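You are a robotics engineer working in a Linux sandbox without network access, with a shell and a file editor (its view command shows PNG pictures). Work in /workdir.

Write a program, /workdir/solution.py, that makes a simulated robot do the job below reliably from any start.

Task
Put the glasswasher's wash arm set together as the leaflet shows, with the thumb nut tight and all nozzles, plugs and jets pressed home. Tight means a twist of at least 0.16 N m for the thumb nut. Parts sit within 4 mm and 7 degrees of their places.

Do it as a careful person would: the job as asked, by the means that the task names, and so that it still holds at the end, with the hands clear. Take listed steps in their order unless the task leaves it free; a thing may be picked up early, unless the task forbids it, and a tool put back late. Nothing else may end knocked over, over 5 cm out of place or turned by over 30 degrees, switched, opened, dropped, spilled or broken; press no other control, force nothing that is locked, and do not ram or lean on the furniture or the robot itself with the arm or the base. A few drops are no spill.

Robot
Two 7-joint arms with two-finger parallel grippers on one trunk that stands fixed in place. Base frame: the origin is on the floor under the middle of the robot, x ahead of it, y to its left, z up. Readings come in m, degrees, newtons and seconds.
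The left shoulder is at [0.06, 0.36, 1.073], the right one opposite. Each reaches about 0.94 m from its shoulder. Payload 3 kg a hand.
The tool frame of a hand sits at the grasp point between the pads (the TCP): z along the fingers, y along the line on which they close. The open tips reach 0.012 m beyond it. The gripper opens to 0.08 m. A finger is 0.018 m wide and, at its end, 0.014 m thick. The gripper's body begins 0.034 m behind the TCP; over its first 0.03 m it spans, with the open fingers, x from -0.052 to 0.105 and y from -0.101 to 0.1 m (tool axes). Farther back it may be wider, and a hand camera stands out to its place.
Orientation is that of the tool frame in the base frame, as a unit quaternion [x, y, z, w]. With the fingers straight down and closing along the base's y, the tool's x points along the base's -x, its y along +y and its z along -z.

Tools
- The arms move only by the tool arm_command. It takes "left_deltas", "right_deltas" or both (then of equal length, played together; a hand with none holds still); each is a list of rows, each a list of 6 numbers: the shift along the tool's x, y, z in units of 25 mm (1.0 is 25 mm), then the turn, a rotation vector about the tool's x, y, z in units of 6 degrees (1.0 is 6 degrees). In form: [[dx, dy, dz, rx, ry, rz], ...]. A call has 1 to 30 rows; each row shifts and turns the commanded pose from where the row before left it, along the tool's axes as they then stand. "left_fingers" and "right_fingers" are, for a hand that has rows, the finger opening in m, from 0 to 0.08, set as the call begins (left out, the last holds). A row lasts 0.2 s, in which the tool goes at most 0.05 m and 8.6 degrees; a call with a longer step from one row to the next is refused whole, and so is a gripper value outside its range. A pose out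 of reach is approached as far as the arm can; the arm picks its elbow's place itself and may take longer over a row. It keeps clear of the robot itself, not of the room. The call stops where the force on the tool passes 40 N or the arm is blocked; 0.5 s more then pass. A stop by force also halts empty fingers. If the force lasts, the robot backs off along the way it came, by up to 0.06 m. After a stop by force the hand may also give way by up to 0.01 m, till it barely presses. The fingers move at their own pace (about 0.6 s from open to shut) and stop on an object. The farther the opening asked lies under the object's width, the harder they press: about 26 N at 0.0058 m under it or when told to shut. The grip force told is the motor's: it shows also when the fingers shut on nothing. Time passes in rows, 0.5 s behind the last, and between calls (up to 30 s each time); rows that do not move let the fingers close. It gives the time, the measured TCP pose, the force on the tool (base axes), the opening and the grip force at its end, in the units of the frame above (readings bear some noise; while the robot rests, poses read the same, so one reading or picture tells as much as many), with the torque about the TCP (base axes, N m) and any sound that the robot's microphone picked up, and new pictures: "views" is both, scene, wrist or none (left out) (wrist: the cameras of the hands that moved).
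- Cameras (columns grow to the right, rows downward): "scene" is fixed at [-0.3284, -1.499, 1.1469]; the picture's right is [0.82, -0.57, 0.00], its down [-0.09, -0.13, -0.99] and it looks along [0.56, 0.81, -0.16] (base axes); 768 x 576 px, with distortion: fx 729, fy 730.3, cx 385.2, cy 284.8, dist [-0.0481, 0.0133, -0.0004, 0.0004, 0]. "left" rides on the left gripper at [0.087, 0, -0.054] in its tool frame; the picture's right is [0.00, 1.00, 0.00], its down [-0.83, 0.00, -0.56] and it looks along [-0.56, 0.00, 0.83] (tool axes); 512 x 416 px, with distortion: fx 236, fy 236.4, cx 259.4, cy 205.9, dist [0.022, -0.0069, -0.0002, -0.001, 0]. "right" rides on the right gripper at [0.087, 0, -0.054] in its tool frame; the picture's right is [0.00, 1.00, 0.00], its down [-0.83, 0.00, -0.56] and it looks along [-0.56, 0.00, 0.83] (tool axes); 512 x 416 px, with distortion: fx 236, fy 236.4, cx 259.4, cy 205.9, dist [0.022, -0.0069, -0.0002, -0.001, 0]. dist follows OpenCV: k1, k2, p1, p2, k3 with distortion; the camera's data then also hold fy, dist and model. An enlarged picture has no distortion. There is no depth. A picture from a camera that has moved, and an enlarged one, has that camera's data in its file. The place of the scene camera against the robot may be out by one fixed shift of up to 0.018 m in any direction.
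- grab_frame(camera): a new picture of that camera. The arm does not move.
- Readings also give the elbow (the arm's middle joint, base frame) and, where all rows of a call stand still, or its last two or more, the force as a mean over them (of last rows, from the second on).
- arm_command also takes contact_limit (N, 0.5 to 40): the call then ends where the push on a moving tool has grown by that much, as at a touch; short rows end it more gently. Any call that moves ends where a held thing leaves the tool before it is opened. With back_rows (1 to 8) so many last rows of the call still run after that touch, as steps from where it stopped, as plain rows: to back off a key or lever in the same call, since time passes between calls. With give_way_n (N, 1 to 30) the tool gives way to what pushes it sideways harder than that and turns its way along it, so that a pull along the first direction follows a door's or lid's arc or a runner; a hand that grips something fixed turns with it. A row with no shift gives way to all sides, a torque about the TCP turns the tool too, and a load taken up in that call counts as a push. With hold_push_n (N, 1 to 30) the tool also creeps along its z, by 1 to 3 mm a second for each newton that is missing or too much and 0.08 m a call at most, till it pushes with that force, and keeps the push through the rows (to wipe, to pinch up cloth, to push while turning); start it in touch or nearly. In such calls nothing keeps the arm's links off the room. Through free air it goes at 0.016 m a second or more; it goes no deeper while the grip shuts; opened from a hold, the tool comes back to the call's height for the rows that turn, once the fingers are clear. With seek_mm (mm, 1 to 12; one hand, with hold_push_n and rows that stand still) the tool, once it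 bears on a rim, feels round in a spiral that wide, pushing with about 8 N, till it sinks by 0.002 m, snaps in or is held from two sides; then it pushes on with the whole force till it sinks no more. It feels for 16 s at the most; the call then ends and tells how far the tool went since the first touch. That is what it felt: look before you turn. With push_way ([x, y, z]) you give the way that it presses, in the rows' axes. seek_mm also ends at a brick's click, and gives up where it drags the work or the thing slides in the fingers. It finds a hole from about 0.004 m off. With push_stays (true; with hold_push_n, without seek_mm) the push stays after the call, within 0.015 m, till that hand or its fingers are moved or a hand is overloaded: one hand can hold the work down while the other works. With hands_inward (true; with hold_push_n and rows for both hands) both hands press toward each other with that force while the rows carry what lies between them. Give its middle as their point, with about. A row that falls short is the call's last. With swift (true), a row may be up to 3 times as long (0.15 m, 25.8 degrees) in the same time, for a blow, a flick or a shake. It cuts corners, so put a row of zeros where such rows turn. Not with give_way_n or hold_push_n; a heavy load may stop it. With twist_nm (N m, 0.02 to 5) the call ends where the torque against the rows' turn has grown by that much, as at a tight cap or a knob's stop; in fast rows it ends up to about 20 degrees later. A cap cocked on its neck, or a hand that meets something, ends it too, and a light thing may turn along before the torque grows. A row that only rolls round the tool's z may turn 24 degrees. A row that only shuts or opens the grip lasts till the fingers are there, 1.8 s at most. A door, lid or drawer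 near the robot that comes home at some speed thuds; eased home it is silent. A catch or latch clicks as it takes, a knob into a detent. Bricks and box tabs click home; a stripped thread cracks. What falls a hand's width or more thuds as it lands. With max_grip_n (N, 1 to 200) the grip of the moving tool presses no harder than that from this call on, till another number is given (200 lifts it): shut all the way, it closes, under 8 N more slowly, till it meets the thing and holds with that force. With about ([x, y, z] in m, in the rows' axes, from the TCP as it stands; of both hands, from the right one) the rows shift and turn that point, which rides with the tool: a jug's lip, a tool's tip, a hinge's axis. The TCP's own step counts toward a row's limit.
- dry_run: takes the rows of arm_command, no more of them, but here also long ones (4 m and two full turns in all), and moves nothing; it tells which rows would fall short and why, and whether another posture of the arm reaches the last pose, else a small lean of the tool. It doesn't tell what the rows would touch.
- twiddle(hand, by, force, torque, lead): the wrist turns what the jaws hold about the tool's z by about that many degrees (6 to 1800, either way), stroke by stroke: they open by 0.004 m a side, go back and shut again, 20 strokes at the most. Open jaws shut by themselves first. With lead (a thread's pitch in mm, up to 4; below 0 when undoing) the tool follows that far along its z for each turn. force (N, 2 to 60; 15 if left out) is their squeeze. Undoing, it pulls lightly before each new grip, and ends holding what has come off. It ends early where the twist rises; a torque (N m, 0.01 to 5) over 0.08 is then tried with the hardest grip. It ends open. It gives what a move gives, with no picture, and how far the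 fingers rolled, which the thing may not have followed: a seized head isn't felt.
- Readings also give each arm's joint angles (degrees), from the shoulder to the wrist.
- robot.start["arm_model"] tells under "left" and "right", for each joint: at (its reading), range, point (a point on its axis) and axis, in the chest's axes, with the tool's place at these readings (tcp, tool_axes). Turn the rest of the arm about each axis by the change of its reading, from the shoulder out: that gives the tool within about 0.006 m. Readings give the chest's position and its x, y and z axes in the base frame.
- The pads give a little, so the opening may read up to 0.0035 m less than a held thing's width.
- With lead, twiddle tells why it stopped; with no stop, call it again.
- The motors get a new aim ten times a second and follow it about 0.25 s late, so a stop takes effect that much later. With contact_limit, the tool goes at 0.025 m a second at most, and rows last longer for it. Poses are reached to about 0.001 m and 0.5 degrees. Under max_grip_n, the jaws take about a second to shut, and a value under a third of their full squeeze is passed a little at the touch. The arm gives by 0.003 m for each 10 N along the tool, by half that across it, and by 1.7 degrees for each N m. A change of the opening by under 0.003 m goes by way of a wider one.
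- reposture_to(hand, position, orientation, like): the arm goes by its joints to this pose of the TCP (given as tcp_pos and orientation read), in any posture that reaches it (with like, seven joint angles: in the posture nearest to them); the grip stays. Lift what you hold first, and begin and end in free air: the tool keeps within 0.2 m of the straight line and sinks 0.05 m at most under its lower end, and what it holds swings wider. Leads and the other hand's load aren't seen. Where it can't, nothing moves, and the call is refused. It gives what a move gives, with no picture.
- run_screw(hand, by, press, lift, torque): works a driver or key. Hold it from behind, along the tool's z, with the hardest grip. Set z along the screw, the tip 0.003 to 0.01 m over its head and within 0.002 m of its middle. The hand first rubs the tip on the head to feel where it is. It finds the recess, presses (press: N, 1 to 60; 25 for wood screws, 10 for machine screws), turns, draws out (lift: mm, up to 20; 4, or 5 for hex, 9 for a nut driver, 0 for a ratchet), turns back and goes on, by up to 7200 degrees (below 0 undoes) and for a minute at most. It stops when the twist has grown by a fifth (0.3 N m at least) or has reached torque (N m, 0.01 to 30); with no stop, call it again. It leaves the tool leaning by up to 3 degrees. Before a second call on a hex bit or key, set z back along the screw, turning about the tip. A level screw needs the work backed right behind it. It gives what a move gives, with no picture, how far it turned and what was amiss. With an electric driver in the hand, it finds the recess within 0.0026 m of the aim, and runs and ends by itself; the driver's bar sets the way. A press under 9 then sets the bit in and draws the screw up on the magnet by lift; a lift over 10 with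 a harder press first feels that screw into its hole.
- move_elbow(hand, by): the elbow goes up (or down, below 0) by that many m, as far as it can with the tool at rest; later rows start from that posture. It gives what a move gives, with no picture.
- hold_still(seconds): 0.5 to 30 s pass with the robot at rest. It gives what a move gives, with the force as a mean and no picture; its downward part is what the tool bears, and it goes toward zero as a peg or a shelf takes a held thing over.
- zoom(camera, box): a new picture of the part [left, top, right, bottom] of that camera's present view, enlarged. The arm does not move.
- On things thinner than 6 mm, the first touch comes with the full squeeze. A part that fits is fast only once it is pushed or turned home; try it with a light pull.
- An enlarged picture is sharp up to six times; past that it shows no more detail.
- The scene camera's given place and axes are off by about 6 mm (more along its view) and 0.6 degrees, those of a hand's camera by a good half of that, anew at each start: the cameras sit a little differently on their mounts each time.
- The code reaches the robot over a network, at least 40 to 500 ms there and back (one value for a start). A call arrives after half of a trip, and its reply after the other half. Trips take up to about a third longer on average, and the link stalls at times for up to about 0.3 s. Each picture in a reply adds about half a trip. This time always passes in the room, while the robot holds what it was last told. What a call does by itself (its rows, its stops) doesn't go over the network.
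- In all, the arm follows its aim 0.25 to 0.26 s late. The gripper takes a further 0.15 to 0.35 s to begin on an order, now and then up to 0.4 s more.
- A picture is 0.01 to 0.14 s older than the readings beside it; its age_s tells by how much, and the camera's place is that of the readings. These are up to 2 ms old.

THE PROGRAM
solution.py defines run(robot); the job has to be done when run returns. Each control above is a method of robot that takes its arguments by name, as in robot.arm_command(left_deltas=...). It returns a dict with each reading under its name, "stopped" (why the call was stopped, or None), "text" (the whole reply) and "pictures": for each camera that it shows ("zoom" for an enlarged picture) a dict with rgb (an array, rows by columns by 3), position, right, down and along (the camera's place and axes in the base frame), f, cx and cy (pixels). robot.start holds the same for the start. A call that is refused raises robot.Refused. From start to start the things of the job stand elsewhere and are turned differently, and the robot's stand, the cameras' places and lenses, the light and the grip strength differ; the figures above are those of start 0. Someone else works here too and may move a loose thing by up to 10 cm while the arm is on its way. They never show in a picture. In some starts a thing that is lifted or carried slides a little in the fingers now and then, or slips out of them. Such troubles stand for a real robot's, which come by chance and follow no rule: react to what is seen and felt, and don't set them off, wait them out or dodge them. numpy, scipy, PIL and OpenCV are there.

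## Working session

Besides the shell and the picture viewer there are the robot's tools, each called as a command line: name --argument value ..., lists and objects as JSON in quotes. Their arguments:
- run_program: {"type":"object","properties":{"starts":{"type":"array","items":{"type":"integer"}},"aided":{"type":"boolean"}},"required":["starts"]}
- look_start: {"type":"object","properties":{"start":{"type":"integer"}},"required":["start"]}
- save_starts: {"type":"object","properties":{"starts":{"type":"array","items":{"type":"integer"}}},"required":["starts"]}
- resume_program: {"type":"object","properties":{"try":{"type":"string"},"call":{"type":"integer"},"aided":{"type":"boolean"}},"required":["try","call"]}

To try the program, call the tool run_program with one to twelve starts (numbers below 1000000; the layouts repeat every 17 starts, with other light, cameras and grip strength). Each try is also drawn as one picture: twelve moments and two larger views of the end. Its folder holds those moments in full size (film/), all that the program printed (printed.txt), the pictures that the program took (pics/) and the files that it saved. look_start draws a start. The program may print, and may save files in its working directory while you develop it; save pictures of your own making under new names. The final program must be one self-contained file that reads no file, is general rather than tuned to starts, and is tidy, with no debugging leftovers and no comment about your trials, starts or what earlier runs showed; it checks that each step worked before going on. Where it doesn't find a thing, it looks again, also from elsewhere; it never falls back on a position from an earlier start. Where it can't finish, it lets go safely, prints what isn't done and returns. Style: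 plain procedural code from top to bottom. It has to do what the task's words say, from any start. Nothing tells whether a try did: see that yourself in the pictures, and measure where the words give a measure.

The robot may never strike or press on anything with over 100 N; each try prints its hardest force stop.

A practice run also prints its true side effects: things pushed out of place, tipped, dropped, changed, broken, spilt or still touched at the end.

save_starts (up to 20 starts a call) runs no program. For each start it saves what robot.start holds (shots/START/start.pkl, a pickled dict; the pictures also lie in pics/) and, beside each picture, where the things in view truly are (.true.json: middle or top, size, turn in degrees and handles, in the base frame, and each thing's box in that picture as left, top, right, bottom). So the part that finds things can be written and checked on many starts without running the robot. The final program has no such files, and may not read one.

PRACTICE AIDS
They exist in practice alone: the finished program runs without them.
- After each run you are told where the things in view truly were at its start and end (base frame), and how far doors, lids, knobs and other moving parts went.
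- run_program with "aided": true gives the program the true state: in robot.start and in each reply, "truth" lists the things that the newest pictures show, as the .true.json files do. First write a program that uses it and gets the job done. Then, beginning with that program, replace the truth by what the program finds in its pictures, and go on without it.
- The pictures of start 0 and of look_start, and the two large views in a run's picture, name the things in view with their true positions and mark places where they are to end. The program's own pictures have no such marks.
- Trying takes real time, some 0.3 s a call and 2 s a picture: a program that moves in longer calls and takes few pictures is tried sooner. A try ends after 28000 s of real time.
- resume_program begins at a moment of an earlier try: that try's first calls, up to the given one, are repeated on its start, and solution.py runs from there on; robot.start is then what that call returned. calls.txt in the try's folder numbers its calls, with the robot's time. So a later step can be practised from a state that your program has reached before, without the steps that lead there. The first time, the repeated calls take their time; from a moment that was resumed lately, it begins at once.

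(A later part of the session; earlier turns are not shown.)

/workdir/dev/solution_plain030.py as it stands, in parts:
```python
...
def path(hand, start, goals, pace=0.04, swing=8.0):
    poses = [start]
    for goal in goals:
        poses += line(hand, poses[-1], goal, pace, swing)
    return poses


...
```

View /workdir/pics/hard159.png

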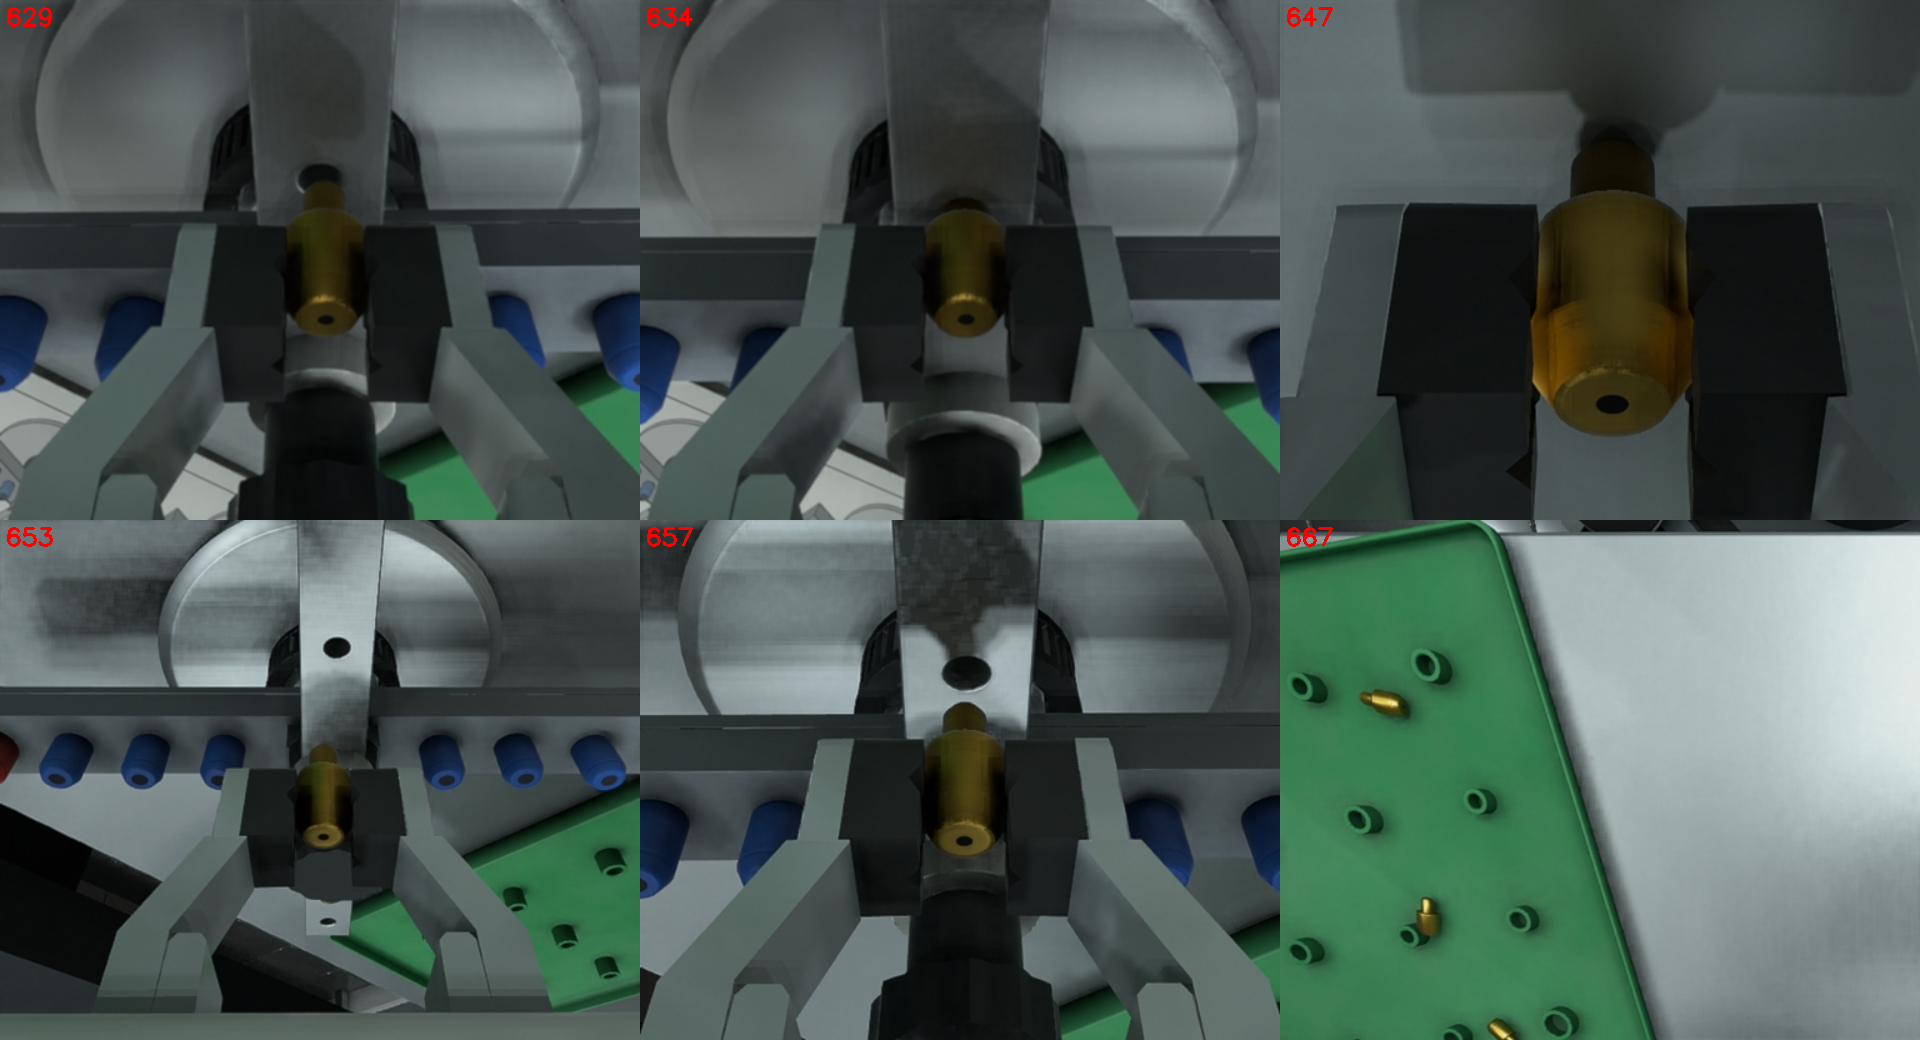

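```bash
cd /workdir; cat dev/finp.py; python3 - <<'E'
import cv2,numpy as np,glob,os
key=lambda s:int(os.path.basename(s).split('_')[0])
S=[153,155,156,157,160,161,162,163,165,166,168]
for name,part in (('endA',S[:6]),('endB',S[6:])):
    ims=[]
    for s in part:
        fs=sorted(glob.glob(f'runs/030_start{s}/pics/*_left.png')+glob.glob(f'runs/030_start{s}/pics/*_right.png'),key=key)[-2:]
        for f in fs:
            im=cv2.imread(f); im=(255*(im/255.)**0.75).astype('u1'); cv2.putText(im,f'{s} {os.path.basename(f)}',(5,22),0,.7,(0,0,255),2); ims.append(im)
    while len(ims)%4: ims.append(0*ims[0])
    cv2.imwrite(f'pics/{name}.png',np.vstack([np.hstack(ims[i:i+4]) for i in range(0,len(ims),4)]))
fs=sorted(glob.glob('runs/030_start168/pics/*_zoom.png'),key=key)[40:64]
ims=[]
for f in fs:
    im=cv2.resize(cv2.imread(f),(320,260)); cv2.putText(im,os.path.basename(f)[:3],(5,22),0,.7,(0,0,255),2); ims.append(im)
cv2.imwrite('pics/mid168.png',np.vstack([np.hstack(ims[i:i+6]) for i in range(0,24,6)]))
E
```

```text
import sys,glob,re,cv2,numpy as np
run=sys.argv[1]; tiles=[]
for d in sorted(glob.glob(f'/workdir/runs/{run}_start*'),key=lambda s:int(s.split('start')[-1])):
    fs=[f for f in glob.glob(d+'/pics/*.png') if re.search(r'_(left|right)\.png',f)]
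    fs.sort(key=lambda f:int(f.split('/')[-1].split('_')[0]))
    for f in fs[-2:]:
        im=cv2.resize(cv2.imread(f)[::-1,::-1],(330,268)); cv2.putText(im,d.split('start')[-1]+' #'+f.split('/')[-1].split('_')[0],(4,18),0,0.6,(0,0,255),2); tiles.append(im)
while len(tiles)%6: tiles.append(np.zeros_like(tiles[0]))
cv2.imwrite('/workdir/pics/s.png',np.vstack([np.hstack(tiles[i:i+6]) for i in range(0,len(tiles),6)]))
```

View /workdir/pics/endA.png

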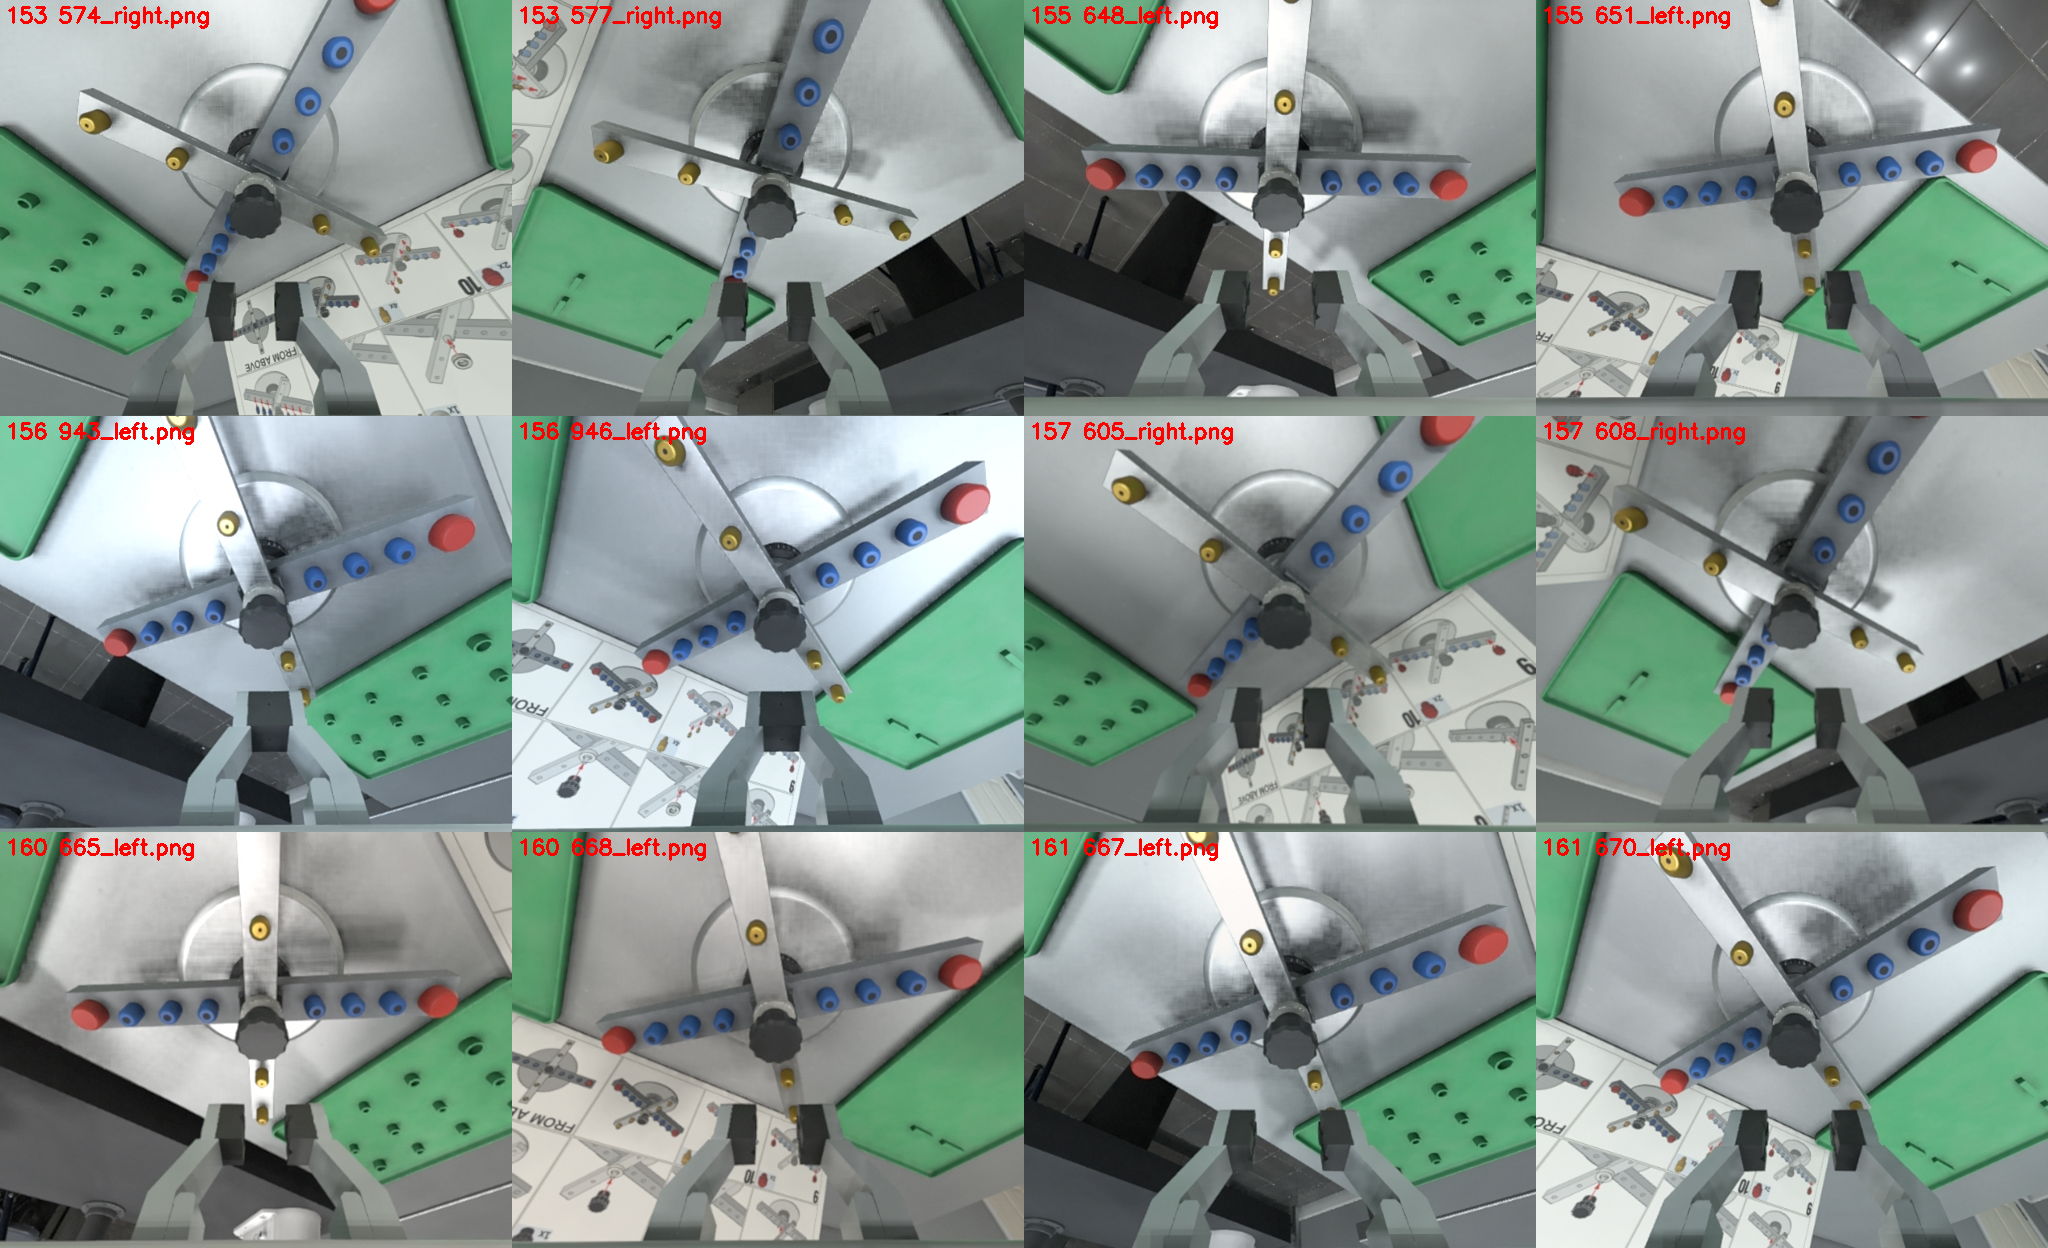

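View /workdir/pics/endB.png

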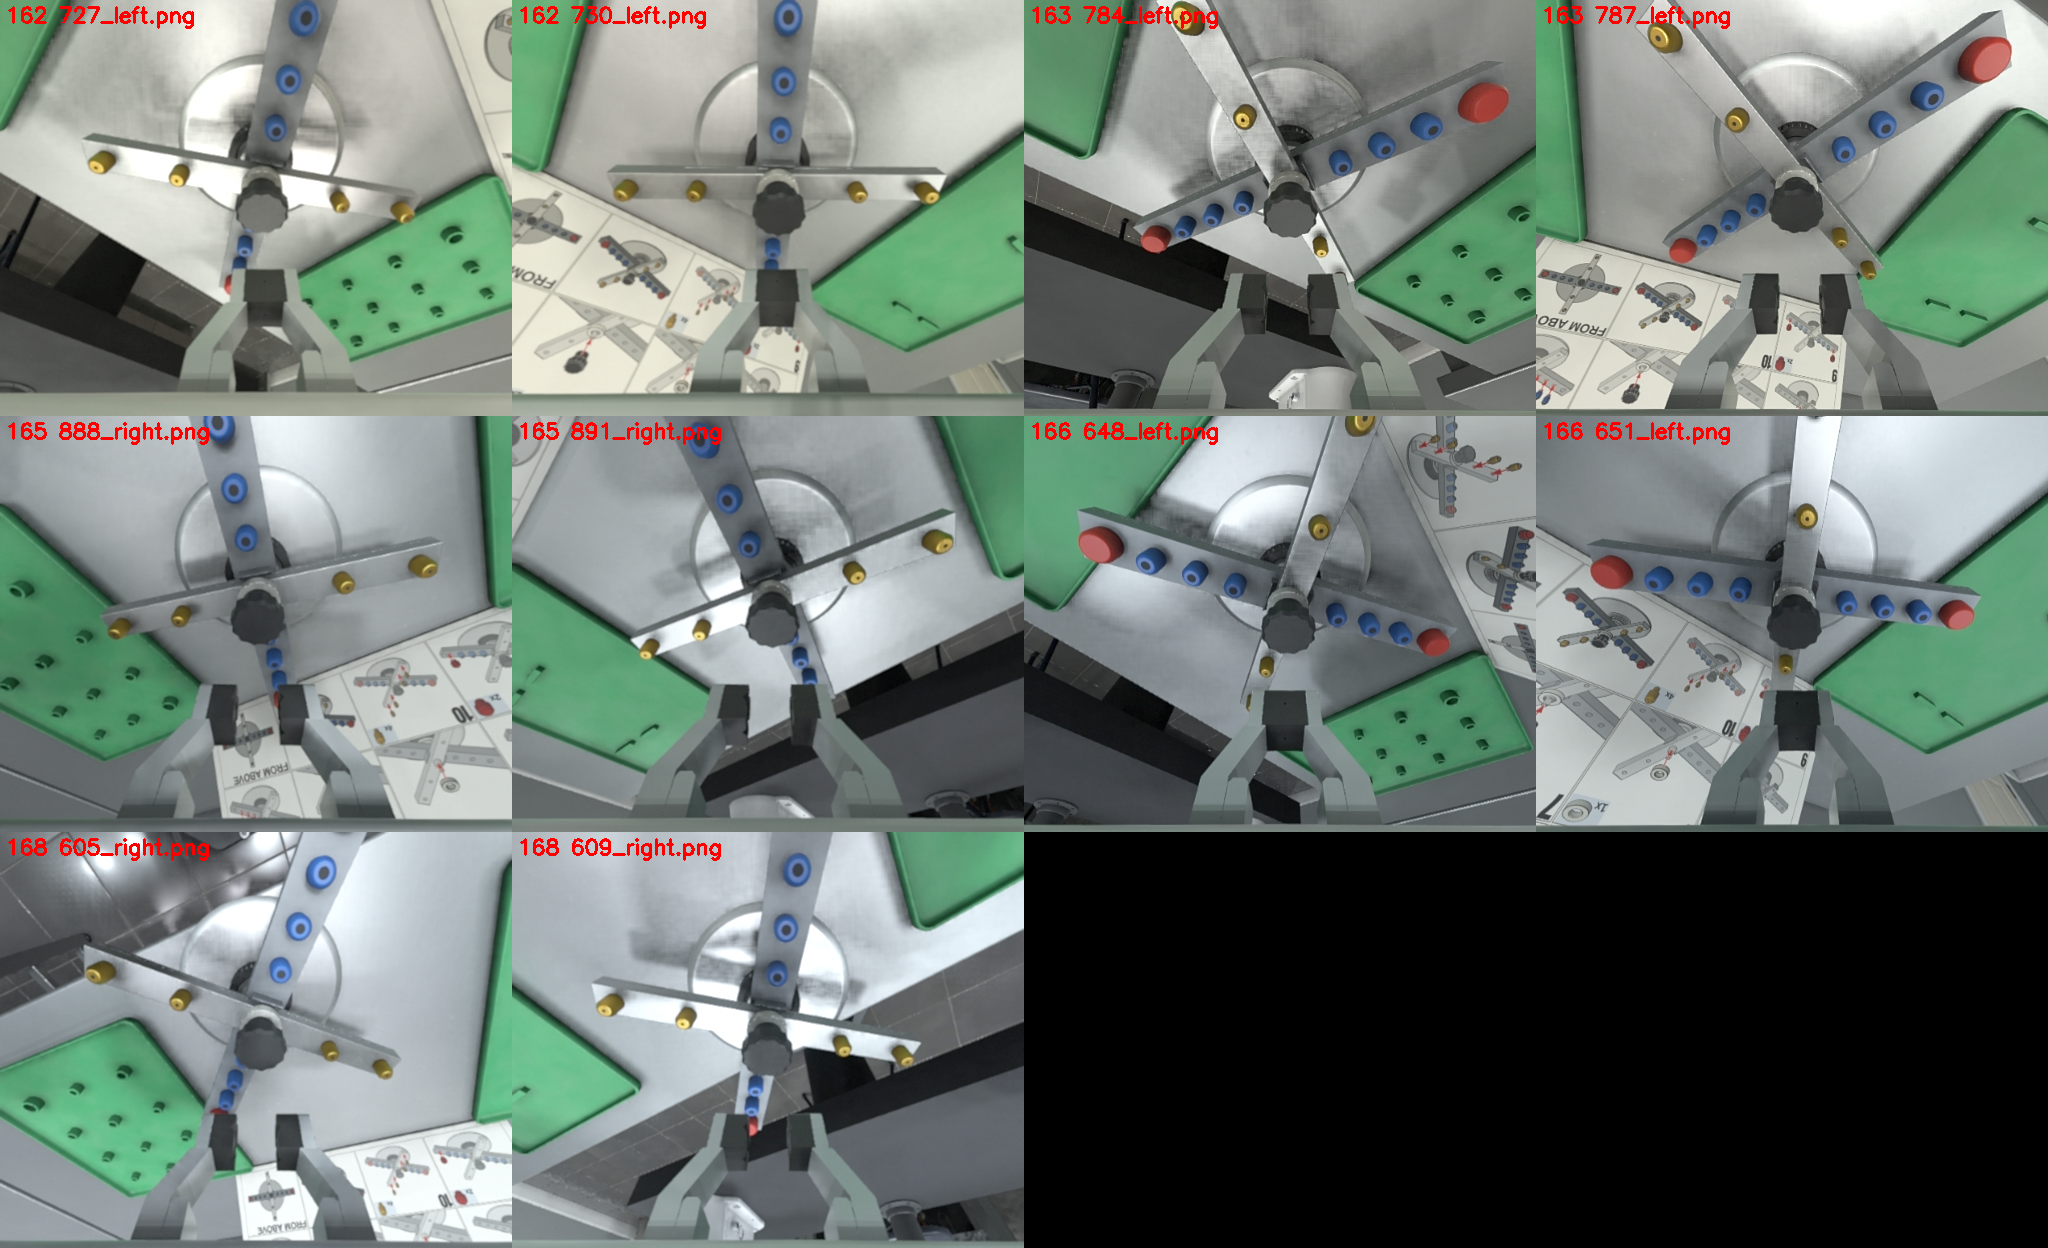

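View /workdir/pics/mid168.png

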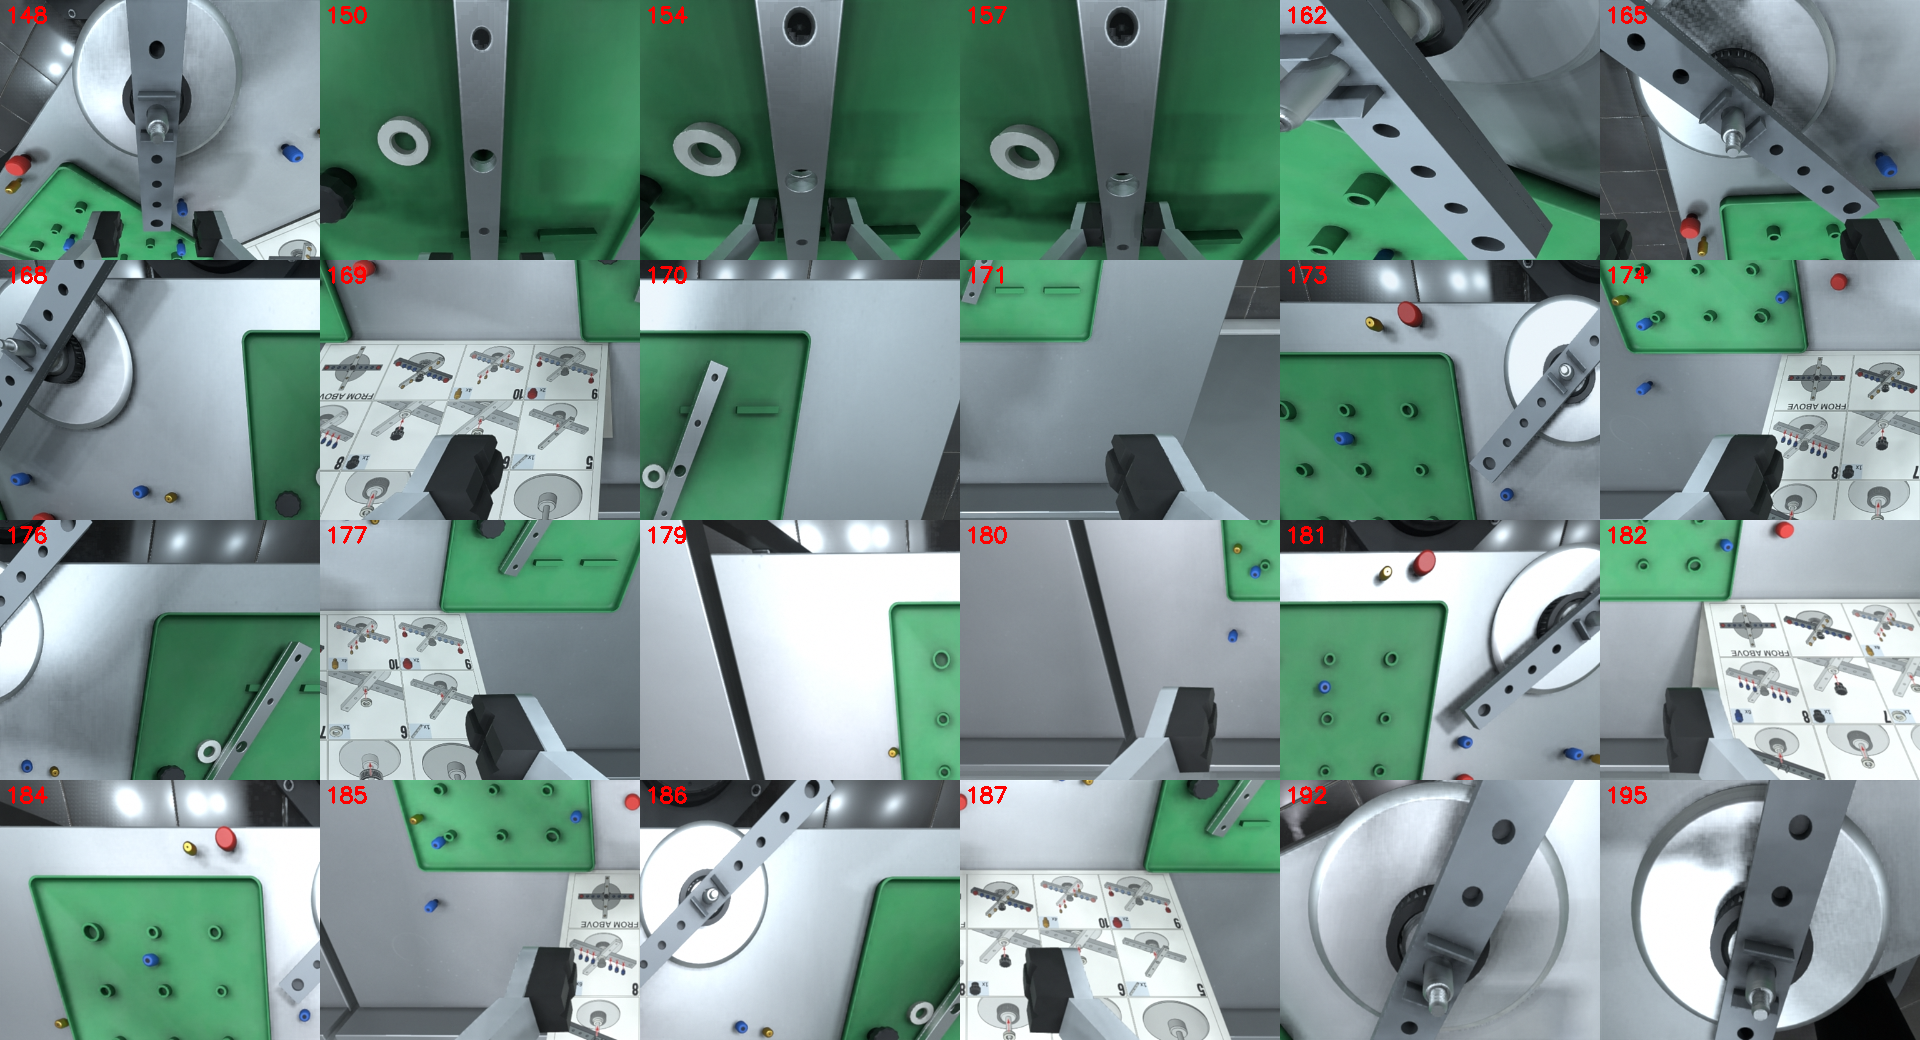

